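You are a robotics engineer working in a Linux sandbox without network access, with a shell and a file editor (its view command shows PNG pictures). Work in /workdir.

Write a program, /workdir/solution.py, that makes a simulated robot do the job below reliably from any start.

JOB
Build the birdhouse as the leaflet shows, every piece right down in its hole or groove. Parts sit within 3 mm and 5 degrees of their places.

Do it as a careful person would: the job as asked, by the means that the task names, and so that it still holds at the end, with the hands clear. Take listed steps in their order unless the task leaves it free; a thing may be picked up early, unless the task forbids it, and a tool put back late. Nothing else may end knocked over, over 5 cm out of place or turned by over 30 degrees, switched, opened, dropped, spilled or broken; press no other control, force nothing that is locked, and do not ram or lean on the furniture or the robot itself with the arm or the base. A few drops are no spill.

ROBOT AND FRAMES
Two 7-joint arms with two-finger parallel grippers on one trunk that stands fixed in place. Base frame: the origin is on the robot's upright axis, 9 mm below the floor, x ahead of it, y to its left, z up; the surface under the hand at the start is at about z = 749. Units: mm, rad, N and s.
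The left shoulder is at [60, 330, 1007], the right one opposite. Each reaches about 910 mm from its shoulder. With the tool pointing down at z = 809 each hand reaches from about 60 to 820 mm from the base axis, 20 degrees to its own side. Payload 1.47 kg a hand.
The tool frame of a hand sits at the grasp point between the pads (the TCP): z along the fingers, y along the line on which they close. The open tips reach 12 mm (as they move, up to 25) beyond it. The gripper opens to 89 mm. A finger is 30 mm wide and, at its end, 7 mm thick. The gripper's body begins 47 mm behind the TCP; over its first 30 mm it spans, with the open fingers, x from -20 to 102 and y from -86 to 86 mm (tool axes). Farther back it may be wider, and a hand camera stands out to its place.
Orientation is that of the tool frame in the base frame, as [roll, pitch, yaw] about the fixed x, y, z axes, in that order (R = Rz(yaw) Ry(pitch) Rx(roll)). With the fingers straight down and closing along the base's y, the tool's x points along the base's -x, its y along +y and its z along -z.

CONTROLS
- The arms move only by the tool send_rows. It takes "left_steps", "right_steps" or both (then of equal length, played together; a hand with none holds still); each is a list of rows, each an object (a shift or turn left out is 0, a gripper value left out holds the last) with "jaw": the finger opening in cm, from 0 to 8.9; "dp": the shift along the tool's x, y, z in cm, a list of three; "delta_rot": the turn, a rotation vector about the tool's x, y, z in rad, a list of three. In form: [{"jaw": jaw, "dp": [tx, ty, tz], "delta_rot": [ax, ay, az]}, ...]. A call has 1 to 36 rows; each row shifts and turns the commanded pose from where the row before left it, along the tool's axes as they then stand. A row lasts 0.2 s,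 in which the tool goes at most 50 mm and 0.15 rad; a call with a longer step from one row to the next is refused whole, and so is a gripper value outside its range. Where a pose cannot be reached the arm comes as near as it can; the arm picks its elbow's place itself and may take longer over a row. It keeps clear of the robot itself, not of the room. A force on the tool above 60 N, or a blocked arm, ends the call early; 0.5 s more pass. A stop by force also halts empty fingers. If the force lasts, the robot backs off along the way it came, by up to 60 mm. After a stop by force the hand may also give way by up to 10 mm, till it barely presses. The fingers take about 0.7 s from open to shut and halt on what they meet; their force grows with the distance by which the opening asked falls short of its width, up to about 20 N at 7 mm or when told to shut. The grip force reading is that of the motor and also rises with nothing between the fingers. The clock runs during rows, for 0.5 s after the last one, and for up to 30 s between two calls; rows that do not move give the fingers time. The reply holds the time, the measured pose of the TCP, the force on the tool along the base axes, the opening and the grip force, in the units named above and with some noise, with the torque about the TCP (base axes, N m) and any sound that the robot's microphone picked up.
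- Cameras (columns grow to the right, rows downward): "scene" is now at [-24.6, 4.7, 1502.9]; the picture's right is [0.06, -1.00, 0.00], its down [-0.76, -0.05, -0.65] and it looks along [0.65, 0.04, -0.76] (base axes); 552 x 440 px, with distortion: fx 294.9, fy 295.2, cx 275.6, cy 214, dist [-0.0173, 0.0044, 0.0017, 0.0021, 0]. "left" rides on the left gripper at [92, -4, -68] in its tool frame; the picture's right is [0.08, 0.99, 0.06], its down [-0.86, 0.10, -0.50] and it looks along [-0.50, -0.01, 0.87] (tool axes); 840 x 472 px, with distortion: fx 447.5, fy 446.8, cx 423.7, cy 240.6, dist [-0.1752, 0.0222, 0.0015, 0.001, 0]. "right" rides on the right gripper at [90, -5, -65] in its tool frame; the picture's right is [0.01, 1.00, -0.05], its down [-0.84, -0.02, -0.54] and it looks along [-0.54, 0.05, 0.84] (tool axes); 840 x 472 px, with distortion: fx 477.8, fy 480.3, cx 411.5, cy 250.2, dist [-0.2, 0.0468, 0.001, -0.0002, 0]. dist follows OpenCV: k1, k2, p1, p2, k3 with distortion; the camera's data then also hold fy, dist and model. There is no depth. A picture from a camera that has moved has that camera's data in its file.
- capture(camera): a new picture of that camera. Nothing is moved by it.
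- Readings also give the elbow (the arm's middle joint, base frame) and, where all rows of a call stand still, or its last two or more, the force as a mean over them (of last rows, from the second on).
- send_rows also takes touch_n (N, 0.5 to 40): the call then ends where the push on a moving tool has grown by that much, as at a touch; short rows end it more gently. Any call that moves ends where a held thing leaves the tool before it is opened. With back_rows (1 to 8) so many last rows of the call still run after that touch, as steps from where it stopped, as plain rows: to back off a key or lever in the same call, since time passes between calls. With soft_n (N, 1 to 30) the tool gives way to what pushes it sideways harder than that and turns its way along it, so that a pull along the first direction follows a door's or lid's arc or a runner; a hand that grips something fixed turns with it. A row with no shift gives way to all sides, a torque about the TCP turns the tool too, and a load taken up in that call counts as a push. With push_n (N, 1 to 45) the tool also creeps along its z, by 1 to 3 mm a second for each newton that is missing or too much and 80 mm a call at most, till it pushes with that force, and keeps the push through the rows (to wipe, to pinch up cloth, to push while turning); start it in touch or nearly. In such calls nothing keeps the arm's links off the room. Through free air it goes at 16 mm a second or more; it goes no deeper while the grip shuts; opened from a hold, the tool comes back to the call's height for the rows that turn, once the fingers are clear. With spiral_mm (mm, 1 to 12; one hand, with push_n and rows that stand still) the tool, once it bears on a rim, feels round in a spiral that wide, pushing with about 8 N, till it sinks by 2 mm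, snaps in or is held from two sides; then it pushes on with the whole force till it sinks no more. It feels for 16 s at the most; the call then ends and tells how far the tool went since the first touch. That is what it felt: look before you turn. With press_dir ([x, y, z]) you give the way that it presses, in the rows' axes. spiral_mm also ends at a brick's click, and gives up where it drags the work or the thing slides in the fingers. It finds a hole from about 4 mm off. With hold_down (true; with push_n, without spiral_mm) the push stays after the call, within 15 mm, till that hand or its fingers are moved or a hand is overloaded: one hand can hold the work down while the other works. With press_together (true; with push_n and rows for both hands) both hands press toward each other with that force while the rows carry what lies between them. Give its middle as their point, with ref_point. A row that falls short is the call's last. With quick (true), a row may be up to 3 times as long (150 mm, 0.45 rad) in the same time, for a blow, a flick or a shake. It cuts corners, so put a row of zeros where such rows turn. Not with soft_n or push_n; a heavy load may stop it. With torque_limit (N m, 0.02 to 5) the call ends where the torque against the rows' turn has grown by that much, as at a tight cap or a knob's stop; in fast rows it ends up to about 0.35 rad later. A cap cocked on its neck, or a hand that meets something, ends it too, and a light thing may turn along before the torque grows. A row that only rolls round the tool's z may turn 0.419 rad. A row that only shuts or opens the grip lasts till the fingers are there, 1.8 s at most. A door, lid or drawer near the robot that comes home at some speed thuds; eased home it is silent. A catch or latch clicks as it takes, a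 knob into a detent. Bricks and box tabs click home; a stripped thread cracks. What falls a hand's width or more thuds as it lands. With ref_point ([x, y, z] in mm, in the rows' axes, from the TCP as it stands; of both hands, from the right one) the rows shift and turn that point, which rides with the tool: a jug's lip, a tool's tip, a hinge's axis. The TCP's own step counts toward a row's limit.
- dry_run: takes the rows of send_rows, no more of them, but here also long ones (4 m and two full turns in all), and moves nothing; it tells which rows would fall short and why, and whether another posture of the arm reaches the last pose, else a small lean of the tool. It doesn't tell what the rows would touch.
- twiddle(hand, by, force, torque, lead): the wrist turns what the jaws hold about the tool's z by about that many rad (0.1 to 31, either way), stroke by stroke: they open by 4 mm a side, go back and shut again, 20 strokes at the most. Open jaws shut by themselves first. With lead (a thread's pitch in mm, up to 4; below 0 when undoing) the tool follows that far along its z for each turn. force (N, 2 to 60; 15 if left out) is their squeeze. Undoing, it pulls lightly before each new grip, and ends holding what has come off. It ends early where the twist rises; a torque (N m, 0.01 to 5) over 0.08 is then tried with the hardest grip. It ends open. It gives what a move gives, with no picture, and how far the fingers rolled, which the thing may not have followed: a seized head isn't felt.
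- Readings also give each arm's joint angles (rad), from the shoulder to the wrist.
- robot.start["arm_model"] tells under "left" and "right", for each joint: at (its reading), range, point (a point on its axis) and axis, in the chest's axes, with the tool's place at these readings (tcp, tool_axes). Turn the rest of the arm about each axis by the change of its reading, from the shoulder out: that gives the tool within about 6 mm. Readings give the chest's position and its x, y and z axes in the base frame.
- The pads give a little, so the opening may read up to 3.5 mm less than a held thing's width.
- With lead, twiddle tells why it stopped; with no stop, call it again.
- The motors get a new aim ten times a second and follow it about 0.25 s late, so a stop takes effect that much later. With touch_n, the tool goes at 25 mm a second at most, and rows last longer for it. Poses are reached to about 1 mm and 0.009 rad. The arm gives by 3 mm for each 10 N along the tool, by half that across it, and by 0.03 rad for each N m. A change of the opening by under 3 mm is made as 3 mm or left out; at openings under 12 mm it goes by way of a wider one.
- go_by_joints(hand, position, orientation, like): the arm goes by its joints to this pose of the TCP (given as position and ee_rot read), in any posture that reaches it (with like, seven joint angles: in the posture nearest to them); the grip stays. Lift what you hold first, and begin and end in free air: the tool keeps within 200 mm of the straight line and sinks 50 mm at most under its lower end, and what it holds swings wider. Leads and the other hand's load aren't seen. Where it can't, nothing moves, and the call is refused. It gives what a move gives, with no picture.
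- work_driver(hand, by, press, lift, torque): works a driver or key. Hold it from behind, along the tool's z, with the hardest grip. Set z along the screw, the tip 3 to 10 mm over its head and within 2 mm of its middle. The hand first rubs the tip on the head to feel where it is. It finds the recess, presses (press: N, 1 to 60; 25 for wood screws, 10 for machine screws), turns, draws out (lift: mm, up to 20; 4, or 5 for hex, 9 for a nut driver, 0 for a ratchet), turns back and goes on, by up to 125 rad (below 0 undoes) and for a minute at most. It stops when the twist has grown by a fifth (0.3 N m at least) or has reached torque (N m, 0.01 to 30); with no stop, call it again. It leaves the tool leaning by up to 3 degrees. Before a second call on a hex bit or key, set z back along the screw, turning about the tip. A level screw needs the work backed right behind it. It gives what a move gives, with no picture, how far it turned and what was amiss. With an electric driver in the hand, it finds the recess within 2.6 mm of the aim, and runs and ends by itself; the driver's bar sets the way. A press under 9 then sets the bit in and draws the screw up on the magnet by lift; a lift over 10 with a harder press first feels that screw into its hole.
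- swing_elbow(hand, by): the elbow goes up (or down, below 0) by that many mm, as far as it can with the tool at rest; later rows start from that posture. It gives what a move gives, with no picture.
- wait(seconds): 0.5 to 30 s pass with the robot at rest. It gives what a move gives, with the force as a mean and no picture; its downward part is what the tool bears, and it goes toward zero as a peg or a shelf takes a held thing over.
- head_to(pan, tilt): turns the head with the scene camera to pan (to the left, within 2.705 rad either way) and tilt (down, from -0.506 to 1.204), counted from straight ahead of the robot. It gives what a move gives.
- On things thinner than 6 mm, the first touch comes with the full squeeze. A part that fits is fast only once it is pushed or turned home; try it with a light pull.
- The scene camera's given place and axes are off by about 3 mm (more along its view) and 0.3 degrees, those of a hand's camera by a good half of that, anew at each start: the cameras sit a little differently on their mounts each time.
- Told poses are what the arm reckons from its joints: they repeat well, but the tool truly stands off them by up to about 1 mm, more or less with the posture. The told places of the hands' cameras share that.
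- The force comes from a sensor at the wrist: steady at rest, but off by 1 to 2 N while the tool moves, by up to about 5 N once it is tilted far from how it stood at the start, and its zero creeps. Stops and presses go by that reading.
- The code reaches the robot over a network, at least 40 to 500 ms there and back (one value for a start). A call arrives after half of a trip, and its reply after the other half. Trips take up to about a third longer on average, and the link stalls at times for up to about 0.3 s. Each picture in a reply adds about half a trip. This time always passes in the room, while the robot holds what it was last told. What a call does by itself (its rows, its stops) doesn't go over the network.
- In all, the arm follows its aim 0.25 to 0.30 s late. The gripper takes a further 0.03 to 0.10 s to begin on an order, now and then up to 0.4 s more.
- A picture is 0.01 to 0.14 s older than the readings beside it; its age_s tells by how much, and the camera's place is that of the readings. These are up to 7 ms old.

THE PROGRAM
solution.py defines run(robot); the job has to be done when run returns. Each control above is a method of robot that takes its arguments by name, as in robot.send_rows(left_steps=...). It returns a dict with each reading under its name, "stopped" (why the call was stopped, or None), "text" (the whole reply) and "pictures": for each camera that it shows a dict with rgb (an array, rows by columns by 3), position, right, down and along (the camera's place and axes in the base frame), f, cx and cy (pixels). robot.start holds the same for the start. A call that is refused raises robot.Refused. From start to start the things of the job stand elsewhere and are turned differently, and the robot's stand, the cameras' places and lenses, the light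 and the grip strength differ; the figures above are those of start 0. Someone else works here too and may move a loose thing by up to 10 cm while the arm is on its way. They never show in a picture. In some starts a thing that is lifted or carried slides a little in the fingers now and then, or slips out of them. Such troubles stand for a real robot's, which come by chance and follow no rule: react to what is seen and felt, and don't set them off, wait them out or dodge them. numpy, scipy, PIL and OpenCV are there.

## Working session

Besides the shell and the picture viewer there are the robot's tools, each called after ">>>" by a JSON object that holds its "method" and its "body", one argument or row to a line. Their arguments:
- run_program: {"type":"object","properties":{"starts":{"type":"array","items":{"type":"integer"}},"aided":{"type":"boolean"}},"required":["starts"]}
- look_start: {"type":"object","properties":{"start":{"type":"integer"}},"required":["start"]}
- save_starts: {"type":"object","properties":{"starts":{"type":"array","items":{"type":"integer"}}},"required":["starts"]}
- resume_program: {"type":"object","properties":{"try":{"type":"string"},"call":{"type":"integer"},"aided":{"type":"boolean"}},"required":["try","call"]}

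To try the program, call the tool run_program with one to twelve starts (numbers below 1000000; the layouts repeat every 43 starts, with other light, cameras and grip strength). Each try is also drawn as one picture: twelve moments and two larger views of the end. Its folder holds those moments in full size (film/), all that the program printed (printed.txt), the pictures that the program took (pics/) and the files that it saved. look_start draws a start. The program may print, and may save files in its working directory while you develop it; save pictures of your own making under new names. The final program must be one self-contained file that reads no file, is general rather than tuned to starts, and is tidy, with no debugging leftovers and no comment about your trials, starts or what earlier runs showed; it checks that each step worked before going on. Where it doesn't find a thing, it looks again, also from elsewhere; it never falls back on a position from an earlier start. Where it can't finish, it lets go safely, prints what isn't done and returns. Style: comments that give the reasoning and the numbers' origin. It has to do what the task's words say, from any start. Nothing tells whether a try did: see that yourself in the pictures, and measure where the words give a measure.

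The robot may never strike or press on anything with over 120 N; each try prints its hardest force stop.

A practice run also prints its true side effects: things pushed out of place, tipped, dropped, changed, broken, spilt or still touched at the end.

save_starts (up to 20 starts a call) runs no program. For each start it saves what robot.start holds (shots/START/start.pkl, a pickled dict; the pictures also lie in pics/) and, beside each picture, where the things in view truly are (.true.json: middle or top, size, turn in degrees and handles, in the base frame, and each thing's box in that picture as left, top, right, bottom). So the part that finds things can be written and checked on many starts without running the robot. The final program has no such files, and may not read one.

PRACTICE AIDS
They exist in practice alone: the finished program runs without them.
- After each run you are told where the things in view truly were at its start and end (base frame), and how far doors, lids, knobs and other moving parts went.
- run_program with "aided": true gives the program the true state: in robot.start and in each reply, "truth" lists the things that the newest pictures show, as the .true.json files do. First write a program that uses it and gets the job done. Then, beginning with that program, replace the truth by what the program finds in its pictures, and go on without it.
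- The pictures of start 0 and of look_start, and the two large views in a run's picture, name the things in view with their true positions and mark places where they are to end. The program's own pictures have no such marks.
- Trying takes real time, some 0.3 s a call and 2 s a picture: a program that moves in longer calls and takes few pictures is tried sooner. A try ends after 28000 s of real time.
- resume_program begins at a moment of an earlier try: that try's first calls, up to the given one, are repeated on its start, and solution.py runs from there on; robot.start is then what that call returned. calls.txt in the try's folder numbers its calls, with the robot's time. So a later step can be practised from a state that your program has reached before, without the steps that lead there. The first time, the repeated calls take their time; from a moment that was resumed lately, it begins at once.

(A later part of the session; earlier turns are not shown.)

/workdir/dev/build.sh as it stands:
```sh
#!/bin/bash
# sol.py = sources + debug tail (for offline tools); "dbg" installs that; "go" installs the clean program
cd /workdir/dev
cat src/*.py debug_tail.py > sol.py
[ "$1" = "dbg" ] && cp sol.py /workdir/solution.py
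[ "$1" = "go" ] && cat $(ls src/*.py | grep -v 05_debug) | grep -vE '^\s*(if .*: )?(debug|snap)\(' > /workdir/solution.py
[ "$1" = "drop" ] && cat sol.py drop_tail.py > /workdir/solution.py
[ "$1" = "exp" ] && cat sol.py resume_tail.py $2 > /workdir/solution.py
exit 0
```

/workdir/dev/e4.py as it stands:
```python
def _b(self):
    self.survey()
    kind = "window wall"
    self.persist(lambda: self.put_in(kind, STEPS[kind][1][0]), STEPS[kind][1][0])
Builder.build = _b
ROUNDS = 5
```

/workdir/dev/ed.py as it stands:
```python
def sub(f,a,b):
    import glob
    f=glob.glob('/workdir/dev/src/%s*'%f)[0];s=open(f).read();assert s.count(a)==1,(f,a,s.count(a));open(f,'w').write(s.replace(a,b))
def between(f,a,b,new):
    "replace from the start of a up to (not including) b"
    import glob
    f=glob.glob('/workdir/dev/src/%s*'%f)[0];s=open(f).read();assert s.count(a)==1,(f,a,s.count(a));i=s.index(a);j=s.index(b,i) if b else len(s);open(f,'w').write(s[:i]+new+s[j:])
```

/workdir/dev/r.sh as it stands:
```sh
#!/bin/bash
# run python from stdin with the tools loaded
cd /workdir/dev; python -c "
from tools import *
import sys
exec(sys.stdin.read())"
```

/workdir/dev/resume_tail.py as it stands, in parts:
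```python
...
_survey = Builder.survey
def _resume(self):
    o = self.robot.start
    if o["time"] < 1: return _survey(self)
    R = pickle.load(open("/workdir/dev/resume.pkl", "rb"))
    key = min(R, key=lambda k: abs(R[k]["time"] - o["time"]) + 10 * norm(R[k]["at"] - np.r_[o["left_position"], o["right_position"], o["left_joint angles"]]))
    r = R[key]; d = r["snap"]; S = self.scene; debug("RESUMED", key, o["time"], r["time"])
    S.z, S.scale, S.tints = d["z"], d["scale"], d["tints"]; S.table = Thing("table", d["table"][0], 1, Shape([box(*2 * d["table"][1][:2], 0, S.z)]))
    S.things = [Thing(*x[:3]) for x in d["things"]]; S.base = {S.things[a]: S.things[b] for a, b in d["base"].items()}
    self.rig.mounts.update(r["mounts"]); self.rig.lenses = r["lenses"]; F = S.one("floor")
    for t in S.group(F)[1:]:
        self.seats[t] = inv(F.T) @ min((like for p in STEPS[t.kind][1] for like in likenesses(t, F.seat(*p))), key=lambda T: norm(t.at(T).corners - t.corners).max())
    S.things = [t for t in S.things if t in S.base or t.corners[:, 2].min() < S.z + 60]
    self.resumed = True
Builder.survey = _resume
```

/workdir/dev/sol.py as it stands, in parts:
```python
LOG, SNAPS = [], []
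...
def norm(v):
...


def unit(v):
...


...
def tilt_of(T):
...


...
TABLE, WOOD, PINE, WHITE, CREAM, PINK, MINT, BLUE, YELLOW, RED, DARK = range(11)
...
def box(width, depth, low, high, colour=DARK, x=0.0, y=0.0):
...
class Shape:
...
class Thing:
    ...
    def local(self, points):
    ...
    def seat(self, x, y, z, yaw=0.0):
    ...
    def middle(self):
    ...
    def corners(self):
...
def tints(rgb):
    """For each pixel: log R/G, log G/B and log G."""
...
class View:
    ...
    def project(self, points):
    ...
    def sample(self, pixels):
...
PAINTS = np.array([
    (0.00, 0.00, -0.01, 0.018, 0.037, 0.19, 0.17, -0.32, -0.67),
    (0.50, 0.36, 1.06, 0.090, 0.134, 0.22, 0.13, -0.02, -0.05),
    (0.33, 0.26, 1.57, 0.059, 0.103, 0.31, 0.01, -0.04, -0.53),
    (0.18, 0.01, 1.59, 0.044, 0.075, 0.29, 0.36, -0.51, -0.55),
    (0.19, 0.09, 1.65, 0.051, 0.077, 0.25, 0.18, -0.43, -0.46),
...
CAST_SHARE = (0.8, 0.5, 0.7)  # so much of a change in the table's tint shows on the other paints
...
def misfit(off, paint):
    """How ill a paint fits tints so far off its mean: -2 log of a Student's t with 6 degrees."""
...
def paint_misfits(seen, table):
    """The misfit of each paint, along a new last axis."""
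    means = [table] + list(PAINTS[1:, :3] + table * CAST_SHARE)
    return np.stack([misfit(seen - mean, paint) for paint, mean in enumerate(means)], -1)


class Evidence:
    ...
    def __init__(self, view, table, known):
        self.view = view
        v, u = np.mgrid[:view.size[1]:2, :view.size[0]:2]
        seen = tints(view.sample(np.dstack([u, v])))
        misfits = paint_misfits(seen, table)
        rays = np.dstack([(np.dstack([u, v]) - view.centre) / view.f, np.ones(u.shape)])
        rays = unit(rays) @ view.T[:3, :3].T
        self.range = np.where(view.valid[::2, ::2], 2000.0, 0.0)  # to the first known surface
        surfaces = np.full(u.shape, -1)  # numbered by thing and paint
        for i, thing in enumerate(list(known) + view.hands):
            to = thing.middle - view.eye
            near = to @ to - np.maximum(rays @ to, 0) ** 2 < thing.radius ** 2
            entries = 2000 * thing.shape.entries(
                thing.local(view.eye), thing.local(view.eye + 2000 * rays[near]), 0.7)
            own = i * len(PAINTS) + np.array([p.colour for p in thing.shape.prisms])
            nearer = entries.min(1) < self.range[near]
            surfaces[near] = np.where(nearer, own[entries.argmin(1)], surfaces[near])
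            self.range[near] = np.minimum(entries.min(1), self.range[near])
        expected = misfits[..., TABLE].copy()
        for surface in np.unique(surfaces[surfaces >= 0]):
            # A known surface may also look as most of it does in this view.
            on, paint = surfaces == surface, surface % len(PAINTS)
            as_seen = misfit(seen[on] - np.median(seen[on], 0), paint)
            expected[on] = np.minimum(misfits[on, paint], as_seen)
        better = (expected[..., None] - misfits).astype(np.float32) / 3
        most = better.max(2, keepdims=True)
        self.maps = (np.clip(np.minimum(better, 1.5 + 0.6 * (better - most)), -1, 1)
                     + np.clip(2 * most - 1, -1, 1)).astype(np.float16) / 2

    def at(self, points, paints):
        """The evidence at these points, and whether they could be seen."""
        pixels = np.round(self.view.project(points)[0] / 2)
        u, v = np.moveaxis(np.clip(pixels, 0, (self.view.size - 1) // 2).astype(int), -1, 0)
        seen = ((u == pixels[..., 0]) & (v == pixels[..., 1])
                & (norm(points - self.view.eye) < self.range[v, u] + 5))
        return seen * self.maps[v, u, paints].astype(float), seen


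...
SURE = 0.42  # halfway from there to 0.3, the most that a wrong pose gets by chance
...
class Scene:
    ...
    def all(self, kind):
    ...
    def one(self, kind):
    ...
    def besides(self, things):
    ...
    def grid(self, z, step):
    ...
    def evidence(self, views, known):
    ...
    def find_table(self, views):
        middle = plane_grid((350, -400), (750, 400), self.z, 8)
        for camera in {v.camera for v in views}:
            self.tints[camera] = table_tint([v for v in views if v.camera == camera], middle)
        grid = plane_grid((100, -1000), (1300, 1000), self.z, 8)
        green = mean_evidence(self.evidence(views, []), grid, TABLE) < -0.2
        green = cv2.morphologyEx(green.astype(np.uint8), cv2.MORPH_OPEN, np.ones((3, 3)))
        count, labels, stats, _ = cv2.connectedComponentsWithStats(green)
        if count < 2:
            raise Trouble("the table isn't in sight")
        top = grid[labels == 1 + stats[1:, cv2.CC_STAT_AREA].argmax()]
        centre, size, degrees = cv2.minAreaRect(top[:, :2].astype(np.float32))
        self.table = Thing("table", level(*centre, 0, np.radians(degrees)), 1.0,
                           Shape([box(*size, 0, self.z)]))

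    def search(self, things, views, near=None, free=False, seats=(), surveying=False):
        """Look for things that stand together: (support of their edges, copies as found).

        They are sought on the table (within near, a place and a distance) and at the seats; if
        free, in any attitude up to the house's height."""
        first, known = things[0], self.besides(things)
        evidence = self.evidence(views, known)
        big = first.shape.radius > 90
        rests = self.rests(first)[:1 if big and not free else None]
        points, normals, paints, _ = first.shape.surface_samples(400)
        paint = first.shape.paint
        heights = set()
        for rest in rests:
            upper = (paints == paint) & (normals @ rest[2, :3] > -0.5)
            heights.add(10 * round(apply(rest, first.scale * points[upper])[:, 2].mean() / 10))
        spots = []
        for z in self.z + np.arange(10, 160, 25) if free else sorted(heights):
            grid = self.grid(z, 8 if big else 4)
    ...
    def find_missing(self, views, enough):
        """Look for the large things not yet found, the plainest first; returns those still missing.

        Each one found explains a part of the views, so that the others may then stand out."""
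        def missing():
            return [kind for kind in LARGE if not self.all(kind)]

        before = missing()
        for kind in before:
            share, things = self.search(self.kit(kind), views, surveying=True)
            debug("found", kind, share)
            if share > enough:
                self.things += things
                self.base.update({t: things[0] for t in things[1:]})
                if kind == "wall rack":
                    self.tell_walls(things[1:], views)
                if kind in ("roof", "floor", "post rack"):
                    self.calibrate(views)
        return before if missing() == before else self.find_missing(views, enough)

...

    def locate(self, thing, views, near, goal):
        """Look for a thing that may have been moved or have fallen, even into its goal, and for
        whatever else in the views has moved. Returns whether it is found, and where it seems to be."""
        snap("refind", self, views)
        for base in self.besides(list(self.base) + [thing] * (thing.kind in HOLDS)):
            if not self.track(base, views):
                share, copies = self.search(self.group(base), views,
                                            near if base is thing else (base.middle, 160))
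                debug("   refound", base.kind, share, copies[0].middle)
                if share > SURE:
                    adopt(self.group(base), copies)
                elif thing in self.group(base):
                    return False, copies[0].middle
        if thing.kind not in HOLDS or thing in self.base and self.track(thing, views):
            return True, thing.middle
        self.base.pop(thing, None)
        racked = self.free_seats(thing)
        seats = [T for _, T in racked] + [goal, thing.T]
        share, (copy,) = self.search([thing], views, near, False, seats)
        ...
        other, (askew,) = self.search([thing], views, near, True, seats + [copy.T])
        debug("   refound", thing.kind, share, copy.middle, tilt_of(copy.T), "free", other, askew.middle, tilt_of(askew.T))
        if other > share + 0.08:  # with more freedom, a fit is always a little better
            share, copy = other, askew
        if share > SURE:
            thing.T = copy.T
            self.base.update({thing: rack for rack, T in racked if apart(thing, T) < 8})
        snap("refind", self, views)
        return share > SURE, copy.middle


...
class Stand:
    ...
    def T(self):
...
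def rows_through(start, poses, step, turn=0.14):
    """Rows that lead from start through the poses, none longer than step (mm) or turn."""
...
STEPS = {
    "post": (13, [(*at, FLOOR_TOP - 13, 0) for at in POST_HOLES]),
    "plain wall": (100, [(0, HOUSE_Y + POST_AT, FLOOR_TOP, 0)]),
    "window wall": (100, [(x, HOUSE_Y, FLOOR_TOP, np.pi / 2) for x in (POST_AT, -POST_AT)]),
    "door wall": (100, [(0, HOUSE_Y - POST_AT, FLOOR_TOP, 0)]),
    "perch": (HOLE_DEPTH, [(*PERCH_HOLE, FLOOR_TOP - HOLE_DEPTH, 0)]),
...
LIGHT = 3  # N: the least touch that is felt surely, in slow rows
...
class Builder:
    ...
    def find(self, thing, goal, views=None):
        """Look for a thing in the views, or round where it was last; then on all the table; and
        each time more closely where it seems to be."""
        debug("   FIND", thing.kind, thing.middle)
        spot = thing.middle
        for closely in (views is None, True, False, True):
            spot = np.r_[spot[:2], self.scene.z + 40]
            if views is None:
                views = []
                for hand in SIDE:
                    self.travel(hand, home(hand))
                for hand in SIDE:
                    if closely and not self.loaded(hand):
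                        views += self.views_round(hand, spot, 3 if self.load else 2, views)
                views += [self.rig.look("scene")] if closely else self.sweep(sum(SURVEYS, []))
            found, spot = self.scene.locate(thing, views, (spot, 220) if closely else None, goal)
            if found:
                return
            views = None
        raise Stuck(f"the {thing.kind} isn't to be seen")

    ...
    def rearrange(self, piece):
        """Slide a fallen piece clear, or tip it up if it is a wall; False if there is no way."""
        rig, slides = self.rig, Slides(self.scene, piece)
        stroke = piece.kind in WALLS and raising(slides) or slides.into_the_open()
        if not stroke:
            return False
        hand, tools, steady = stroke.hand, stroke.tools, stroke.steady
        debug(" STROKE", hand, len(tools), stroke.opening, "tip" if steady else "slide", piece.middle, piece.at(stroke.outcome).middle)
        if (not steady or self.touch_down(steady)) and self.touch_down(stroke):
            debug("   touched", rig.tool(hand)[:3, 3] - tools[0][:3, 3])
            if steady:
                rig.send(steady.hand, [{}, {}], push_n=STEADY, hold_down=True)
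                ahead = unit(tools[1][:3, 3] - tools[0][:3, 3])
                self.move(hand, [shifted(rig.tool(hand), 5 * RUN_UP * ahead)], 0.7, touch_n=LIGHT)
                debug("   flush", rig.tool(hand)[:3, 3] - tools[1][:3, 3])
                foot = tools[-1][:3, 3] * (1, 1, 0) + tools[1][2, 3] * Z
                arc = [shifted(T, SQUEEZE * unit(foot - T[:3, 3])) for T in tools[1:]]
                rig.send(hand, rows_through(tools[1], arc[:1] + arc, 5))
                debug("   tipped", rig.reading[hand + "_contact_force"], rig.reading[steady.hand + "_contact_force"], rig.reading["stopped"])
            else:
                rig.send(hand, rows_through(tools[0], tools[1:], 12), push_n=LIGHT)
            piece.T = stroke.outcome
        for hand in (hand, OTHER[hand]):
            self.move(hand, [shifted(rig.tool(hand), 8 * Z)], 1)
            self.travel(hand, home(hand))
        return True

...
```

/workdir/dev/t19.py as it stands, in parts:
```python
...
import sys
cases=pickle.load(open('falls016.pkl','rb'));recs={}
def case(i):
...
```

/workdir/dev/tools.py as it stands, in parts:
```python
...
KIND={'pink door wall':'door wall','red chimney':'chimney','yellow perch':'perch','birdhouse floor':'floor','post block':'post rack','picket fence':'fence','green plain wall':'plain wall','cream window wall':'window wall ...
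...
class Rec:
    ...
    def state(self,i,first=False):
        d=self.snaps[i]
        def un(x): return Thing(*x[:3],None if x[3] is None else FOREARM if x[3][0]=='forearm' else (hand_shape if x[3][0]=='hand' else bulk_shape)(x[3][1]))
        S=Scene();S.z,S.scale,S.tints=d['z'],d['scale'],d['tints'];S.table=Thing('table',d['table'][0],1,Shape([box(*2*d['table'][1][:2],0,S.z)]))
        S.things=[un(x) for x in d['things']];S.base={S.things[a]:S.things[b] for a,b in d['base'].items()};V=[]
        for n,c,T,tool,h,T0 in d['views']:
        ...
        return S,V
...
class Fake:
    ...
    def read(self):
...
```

View /workdir/dev/a.png

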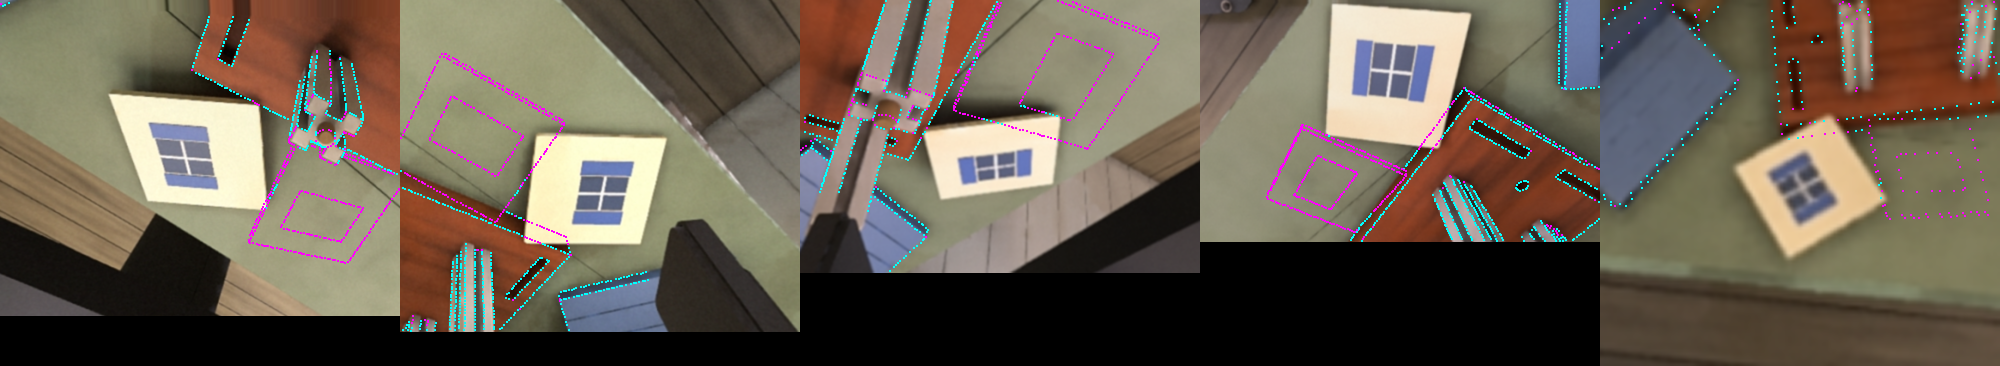

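```bash
cd /workdir/dev; ./r.sh <<'E'
r=Rec(21,'024');S,V=r.state(8)
w=min(S.all('window wall'),key=lambda t:t.middle[2])
known=S.besides([w]);ev=S.evidence(V,known)
grid([cv2.cvtColor(((e.maps[...,CREAM].astype(float)+1)*127).astype(np.uint8),cv2.COLOR_GRAY2RGB) for e in ev],3)
for e in ev:
    p=np.array([399,72+38,764.]);u=e.view.project(p)[0];print(e.view.sample(u[None]),tints(e.view.sample(u[None]))-S.tints[e.view.camera]*CAST_SHARE,e.maps[int(u[1]/2),int(u[0]/2)])
E
```

```text
[[253.48 247.55 213.44]] [[0.02 0.02 2.04]] [-0.5 -1.  -1.  -1.  -1.  -1.  -1.  -1.  -1.  -1.  -1. ]
[[254.53 252.75 209.94]] [[0.   0.06 2.06]] [-0.5 -1.  -1.  -1.  -1.  -1.  -1.  -1.  -1.  -1.  -1. ]
[[103.38 119.59 186.99]] [[-0.15 -0.52  1.46]] [0.   0.   0.   0.   0.   0.   0.   1.   0.   0.   0.11]
[[247.03 231.5  205.11]] [[0.05 0.02 2.09]] [0.5  0.   0.   0.91 1.   0.   0.45 0.   0.53 0.   0.  ]
[[235.4  203.41 157.65]] [[0.12 0.1  2.03]] [0.   0.   0.47 0.85 1.   0.   0.09 0.   0.84 0.   0.32]
```

View /workdir/dev/a.png

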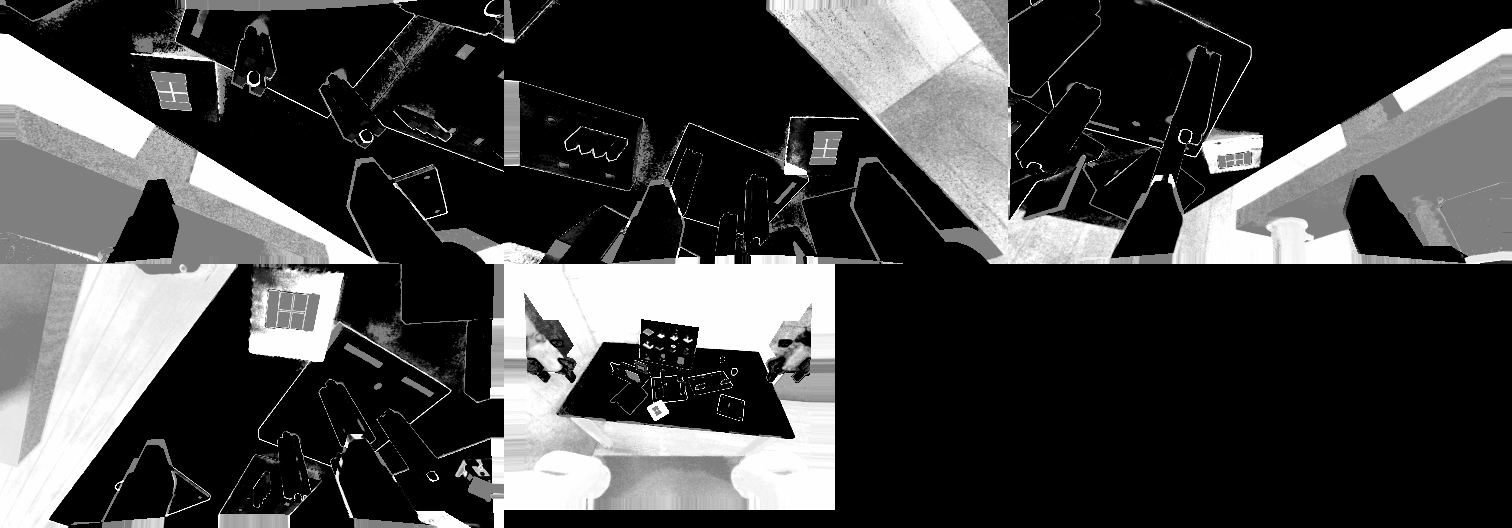

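```bash
cd /workdir/dev; python - <<'E'
from ed import *
sub('40','''    return np.stack([misfit(seen - mean, paint) for paint, mean in enumerate(means)], -1)
''','''    misfits = np.stack([misfit(seen - mean, paint) for paint, mean in enumerate(means)], -1)
    # Where even the green is nearly at its limit of 255, any pale paint may have burnt out.
    burnt = (seen[..., 2:] > np.log(240)) & (PAINTS[:, 2] > 1.2)
    return np.where(burnt, misfits.min(-1, keepdims=True) - 6, misfits)
''')
sub('40','''        rays = unit(rays) @ view.T[:3, :3].T
''','''        self.rays = rays = (unit(rays) @ view.T[:3, :3].T).astype(np.float32)
''')
sub('40','''    def at(self, points, paints):''','''    def keep_to(self, table):
        """Disregard what is seen against the room, which may have any colour."""
        eye, far = self.view.eye, self.range == 2000
        entries = table.shape.entries(table.local(eye), table.local(eye + 2000 * self.rays[far]))
        self.range[far] = np.where(entries[:, 0] < 1, 2000, 0)

    def at(self, points, paints):''')
sub('50','''        evidence = self.evidence(views, known)
        big''','''        evidence = self.evidence(views, known)
        for e in evidence * (not surveying):
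            e.keep_to(self.table)
        big''')
sub('50','''Shape([box(*size, 0, self.z)]))''','''Shape([box(*size, self.z - 1, self.z)]))''')
for f in ('tools.py','resume_tail.py'):
    s=open(f).read().replace("[:2],0,S.z)","[:2],S.z-1,S.z)").replace("[:2], 0, S.z)","[:2], S.z - 1, S.z)");open(f,'w').write(s)
sub('80','rows_through(tools[0], tools[1:], 12), push_n=LIGHT)','rows_through(tools[0], tools, 5), push_n=LIGHT + 1)')
E
cat > t20.py <<'E'
# the finder on recorded falls: t20.py half [cases]
from tools import *
import sys
cases=pickle.load(open('falls016.pkl','rb'))+[('024',21,8,None)]
ids=[int(a) for a in sys.argv[2:]] or range(len(cases));half=int(sys.argv[1]);r=None
for i in list(ids)[half::2] if half<2 else ids:
    run,s,sn,ix=cases[i]
    if not r or not r.dir.endswith(f'{run}_start{s}'): r=None;r=Rec(s,run)
    n=[k for k,l in enumerate(r.log) if '#%d'%sn in l.split()][0]
    n0=max(k for k in range(n) if 'FIND' in r.log[k]);k=[k for k in range(n0,n+1) if '#' in r.log[k]][0];s0=int(r.log[k].split('#')[1])
    S,V=r.state(s0)
    p=S.things[ix] if ix is not None else min(S.all('window wall'),key=lambda t:t.middle[2])
    S.things=[t for t in S.things if t is p or t in S.base or t.corners[:,2].min()<S.z+60]
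    tr=[t for name,kk,o,ll in r.calls if n0<ll<=n and name=='capture' for t in o.get('truth',[]) if KIND.get(t['name'])==p.kind]
    tr=[t for t in tr if all(norm(o.middle-t['centre'])>12 for o in S.all(p.kind) if o is not p)]
    t0=time.time();sol.LOG.clear();ok,spot=S.locate(p,V,(p.middle,220),S.one('floor').seat(*STEPS[p.kind][1][0]));sol.SNAPS.clear()
    t=min(tr,key=lambda t:norm(np.array(t['centre'])-spot)) if tr else None
    l=[x for x in sol.LOG if 'free' in x][-1].split()
    e=t and round(norm(np.array(t['centre'])-spot));tl=round(np.degrees(tilt_of(p.T)))
    if ok and t and e<4 and abs(tl-t['tilt'])<5: print(i,'ok',l[l.index('free')+1],end='; ',flush=True)
    else: print('\n',i,s,p.kind,ok,'err',e,'tilt',tl,t and t['tilt'],l[l.index('free')+1],round(time.time()-t0),flush=True)
E
./build.sh; (python t20.py 0 > o0.txt 2>&1 &  python t20.py 1 > o1.txt 2>&1; wait); cat o0.txt o1.txt
```

```text
0 ok 0.802; 
 2 21 window wall True err 12 tilt 90 21 0.433 12
4 ok 0.634; 6 ok 0.802; 8 ok 0.691; 
 10 22 fence True err 520 tilt 103 90 0.43 13
12 ok 0.647; 14 ok 0.589; 16 ok 0.632; 18 ok 0.795; 20 ok 0.634; 22 ok 0.705; 24 ok 0.753; 
 26 25 door wall False err 221 tilt 0 104 0.0 11
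28 ok 0.574; 30 ok 0.758; 32 ok 0.806; 34 ok 0.813; 36 ok 0.636; 38 ok 0.669; 40 ok 0.799; 42 ok 0.663; 44 ok 0.645; 46 ok 0.695; 1 ok 0.749; 3 ok 0.726; 5 ok 0.608; 7 ok 0.744; 
 9 22 perch False err 901 tilt 64 78 0.0 5
11 ok 0.496; 13 ok 0.664; 15 ok 0.609; 17 ok 0.68; 19 ok 0.675; 21 ok 0.714; 23 ok 0.694; 25 ok 0.772; 27 ok 0.621; 29 ok 0.623; 31 ok 0.608; 33 ok 0.795; 35 ok 0.662; 37 ok 0.606; 39 ok 0.745; 41 ok 0.682; 43 ok 0.665; 45 ok 0.719; 47 ok 0.79; 
```

```bash
cd /workdir/dev; python - <<'E'
from ed import *
sub('50','def locate(self, thing, views, near, goal):','def locate(self, thing, views, near, goal, enough):')
sub('50','''        if share > SURE:
            thing.T = copy.T''','''        if share > enough:
            thing.T = copy.T''')
sub('50','return share > SURE, copy.middle','return share > enough, copy.middle')
sub('80','''        for closely in (views is None, True, False, True):
''','''        for closely, enough in zip((views is None, True, False, True), (0.5, 0.46, 0.46, SURE)):
''')
sub('80','''            found, spot = self.scene.locate(thing, views, (spot, 220) if closely else None, goal)
''','''            near = (spot, 220) if closely else None
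            found, spot = self.scene.locate(thing, views, near, goal, enough)
''')
s=open('t20.py').read().replace("[1][0]));sol","[1][0]),.5);sol");open('t20.py','w').write(s)
E
./build.sh exp e4.py
```

```text
(no output)
```

>>> {"method": "resume_program", "body": {
  "try": "016_start21",
  "call": 353,
  "aided": true
}}

```text
start 21: the program ran to its end; ended at 1293 s after 224 calls; force stops 0; side effects: house wall was dropped, not set down; picture: runs/025_start21/film.png
truly, at the start (base frame, mm): birdhouse floor middle [559.0, 13.0, 761.0], turned -172.0 degrees; grooved corner post middle [626.0, -154.0, 819.0], turned 104.0 degrees; grooved corner post middle [642.0, -215.0, 819.0], turned 104.0 degrees; grooved corner post middle [658.0, -277.0, 819.0], turned 104.0 degrees; grooved corner post middle [674.0, -339.0, 819.0], turned 104.0 degrees; pink door wall middle [676.0, 345.0, 807.0], turned 63.0 degrees; cream window wall middle [753.0, 305.0, 807.0], turned -117.0 degrees; green plain wall middle [619.0, 236.0, 807.0], turned -117.0 degrees; cream window wall middle [696.0, 196.0, 807.0], turned 63.0 degrees; picket fence middle [549.0, -183.0, 785.0], turned 104.0 degrees; picket fence middle [593.0, -351.0, 785.0], turned 104.0 degrees; yellow perch middle [801.0, -375.0, 777.0], turned 111.0 degrees; pine ceiling board middle [425.0, -352.0, 766.0], turned 69.0 degrees; blue roof middle [489.0, 253.0, 792.0], turned 57.0 degrees; red chimney middle [691.0, -436.0, 772.0], turned 96.0 degrees; post block middle [608.0, -257.0, 762.0], turned -76.0 degrees
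truly, at the end (base frame, mm): birdhouse floor middle [555.0, 3.0, 761.0], turned -175.0 degrees; grooved corner post middle [606.0, 35.0, 817.0], turned 95.0 degrees; grooved corner post middle [500.0, 26.0, 817.0], turned -175.0 degrees; grooved corner post middle [614.0, -70.0, 817.0], turned -175.0 degrees; grooved corner post middle [509.0, -79.0, 817.0], turned -175.0 degrees; pink door wall middle [676.0, 345.0, 807.0], turned 63.0 degrees; cream window wall middle [410.0, -22.0, 753.0], turned 86.0 degrees; green plain wall middle [615.0, 237.0, 807.0], turned -117.0 degrees; cream window wall middle [696.0, 196.0, 807.0], turned 63.0 degrees; picket fence middle [549.0, -183.0, 785.0], turned 105.0 degrees; picket fence middle [592.0, -351.0, 785.0], turned 105.0 degrees; yellow perch middle [801.0, -375.0, 777.0], turned 111.0 degrees; pine ceiling board middle [425.0, -352.0, 766.0], turned 69.0 degrees; blue roof middle [489.0, 253.0, 792.0], turned 57.0 degrees; red chimney middle [691.0, -436.0, 772.0], turned 96.0 degrees
Stopped, as too many tries have failed. Not built in: plain wall, window wall, door wall, perch, fence, ceiling, roof, chimney.
cpu 81 pics 25 calls 224
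```

```bash
cd /workdir/runs; grep -vE "track|unwound|FIND" 025_start21/log.txt | cut -c1-200 | head -50
```

```text
RESUMED 016:21:94 684.1 684.1
 STROKE right 19 50 slide [409.66 100.54 764.09] [417.66 -27.46 764.09]
   touched [-0.56  0.66  1.98]
   refound window wall 0.748 [389.43  -3.1  752.89] 1.557 free 0.748 [389.43  -3.1  752.89] 1.557 #8
 STROKE right 8 50 slide [389.43  -3.1  752.89] [413.43 -27.1  752.89]
   touched [-0.83 -0.5   0.11]
   refound window wall 0.668 [409.89 -21.59 753.14] 1.56 free 0.669 [409.89 -21.59 753.14] 1.56 #17
 STROKE right 20 0 tip [409.89 -21.59 753.14] [467.53 -18.73 796.85]
   touched [-0.84 -0.69  0.15]
   flush [-28.75  -3.99   0.25]
   tipped [-0.4, 0.1, -0.2] [0.1, 10.8, 23.1] None
   travel off left [0.9 0.4 6.9] [-0.   -0.01  0.  ] [ 340.  410. 1100.] [-0.194, -0.618, -0.056, 2.225, -0.031, 1.545, -0.243]
   refound window wall 0.711 [410.04 -21.45 753.06] 1.557 free 0.711 [410.04 -21.45 753.07] 1.557 #26
 STROKE right 20 0 tip [410.04 -21.45 753.06] [467.46 -20.67 796.85]
   touched [ 0.31 -0.63  0.15]
   flush [-27.61  -3.88   0.35]
   tipped [-0.7, 0.1, -0.2] [1.1, 11.3, 22.9] None
   travel off left [0.7 0.6 6.9] [-0.01 -0.02  0.  ] [ 340.  410. 1100.] [0.127, -0.644, -0.274, 2.217, -0.155, 1.567, -0.093]
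   TRUTH MOVED birdhouse floor [-1. -5.  0.] #27
   refound window wall 0.722 [409.91 -21.35 752.91] 1.557 free 0.721 [409.91 -21.35 752.92] 1.557 #35
 STROKE right 20 0 tip [409.91 -21.35 752.91] [467.45 -22.24 796.85]
   touched [-0.23 -0.91  0.05]
   flush [-25.46  -4.18   0.25]
   tipped [-0.3, 0.0, 0.0] [-3.4, 6.1, 26.7] None
   travel off left [-4.7  4.7  8. ] [ 0.01 -0.01 -0.  ] [ 340.  410. 1100.] [0.131, -0.674, -0.257, 2.241, -0.169, 1.566, -0.066]
   TRUTH MOVED birdhouse floor [-3. -6.  0.] #36
   refound floor 0.189 [563.47  -8.3  760.33]
   refound window wall 0.698 [409.99 -21.47 753.13] 1.562 free 0.698 [410.   -21.47 753.13] 1.562 #44
GAVE UP too many tries have failed
```

```bash
cd /workdir/dev; wc -l src/*; cat build.sh; ls ../runs | tail -20; nproc; free -g
```

```text
    13 src/05_debug.py
    90 src/10_frames.py
   288 src/20_shapes.py
   265 src/30_views.py
   204 src/40_search.py
   290 src/50_scene.py
   336 src/60_plans.py
   206 src/65_strokes.py
   119 src/70_rig.py
   588 src/80_job.py
  2399 total
#!/bin/bash
# sol.py = sources + debug tail (for offline tools); "dbg" installs that; "go" installs the clean program
cd /workdir/dev
cat src/*.py debug_tail.py > sol.py
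[ "$1" = "dbg" ] && cp sol.py /workdir/solution.py
[ "$1" = "go" ] && cat $(ls src/*.py | grep -v 05_debug) | grep -vE '^\s*(if .*: )?(debug|snap)\(' > /workdir/solution.py
[ "$1" = "drop" ] && cat sol.py drop_tail.py > /workdir/solution.py
[ "$1" = "exp" ] && cat sol.py resume_tail.py $2 > /workdir/solution.py
exit 0
015_start20
015_start30
015_start32
016_start21
016_start22
016_start23
016_start24
016_start25
016_start26
016_start27
016_start28
017_start22
018_start22
019_start22
020_start22
021_start22
022_start22
023_start21
024_start21
025_start21
2
               total        used        free      shared  buff/cache   available
Mem:               3           0           3           0           0           3
Swap:              0           0           0
```

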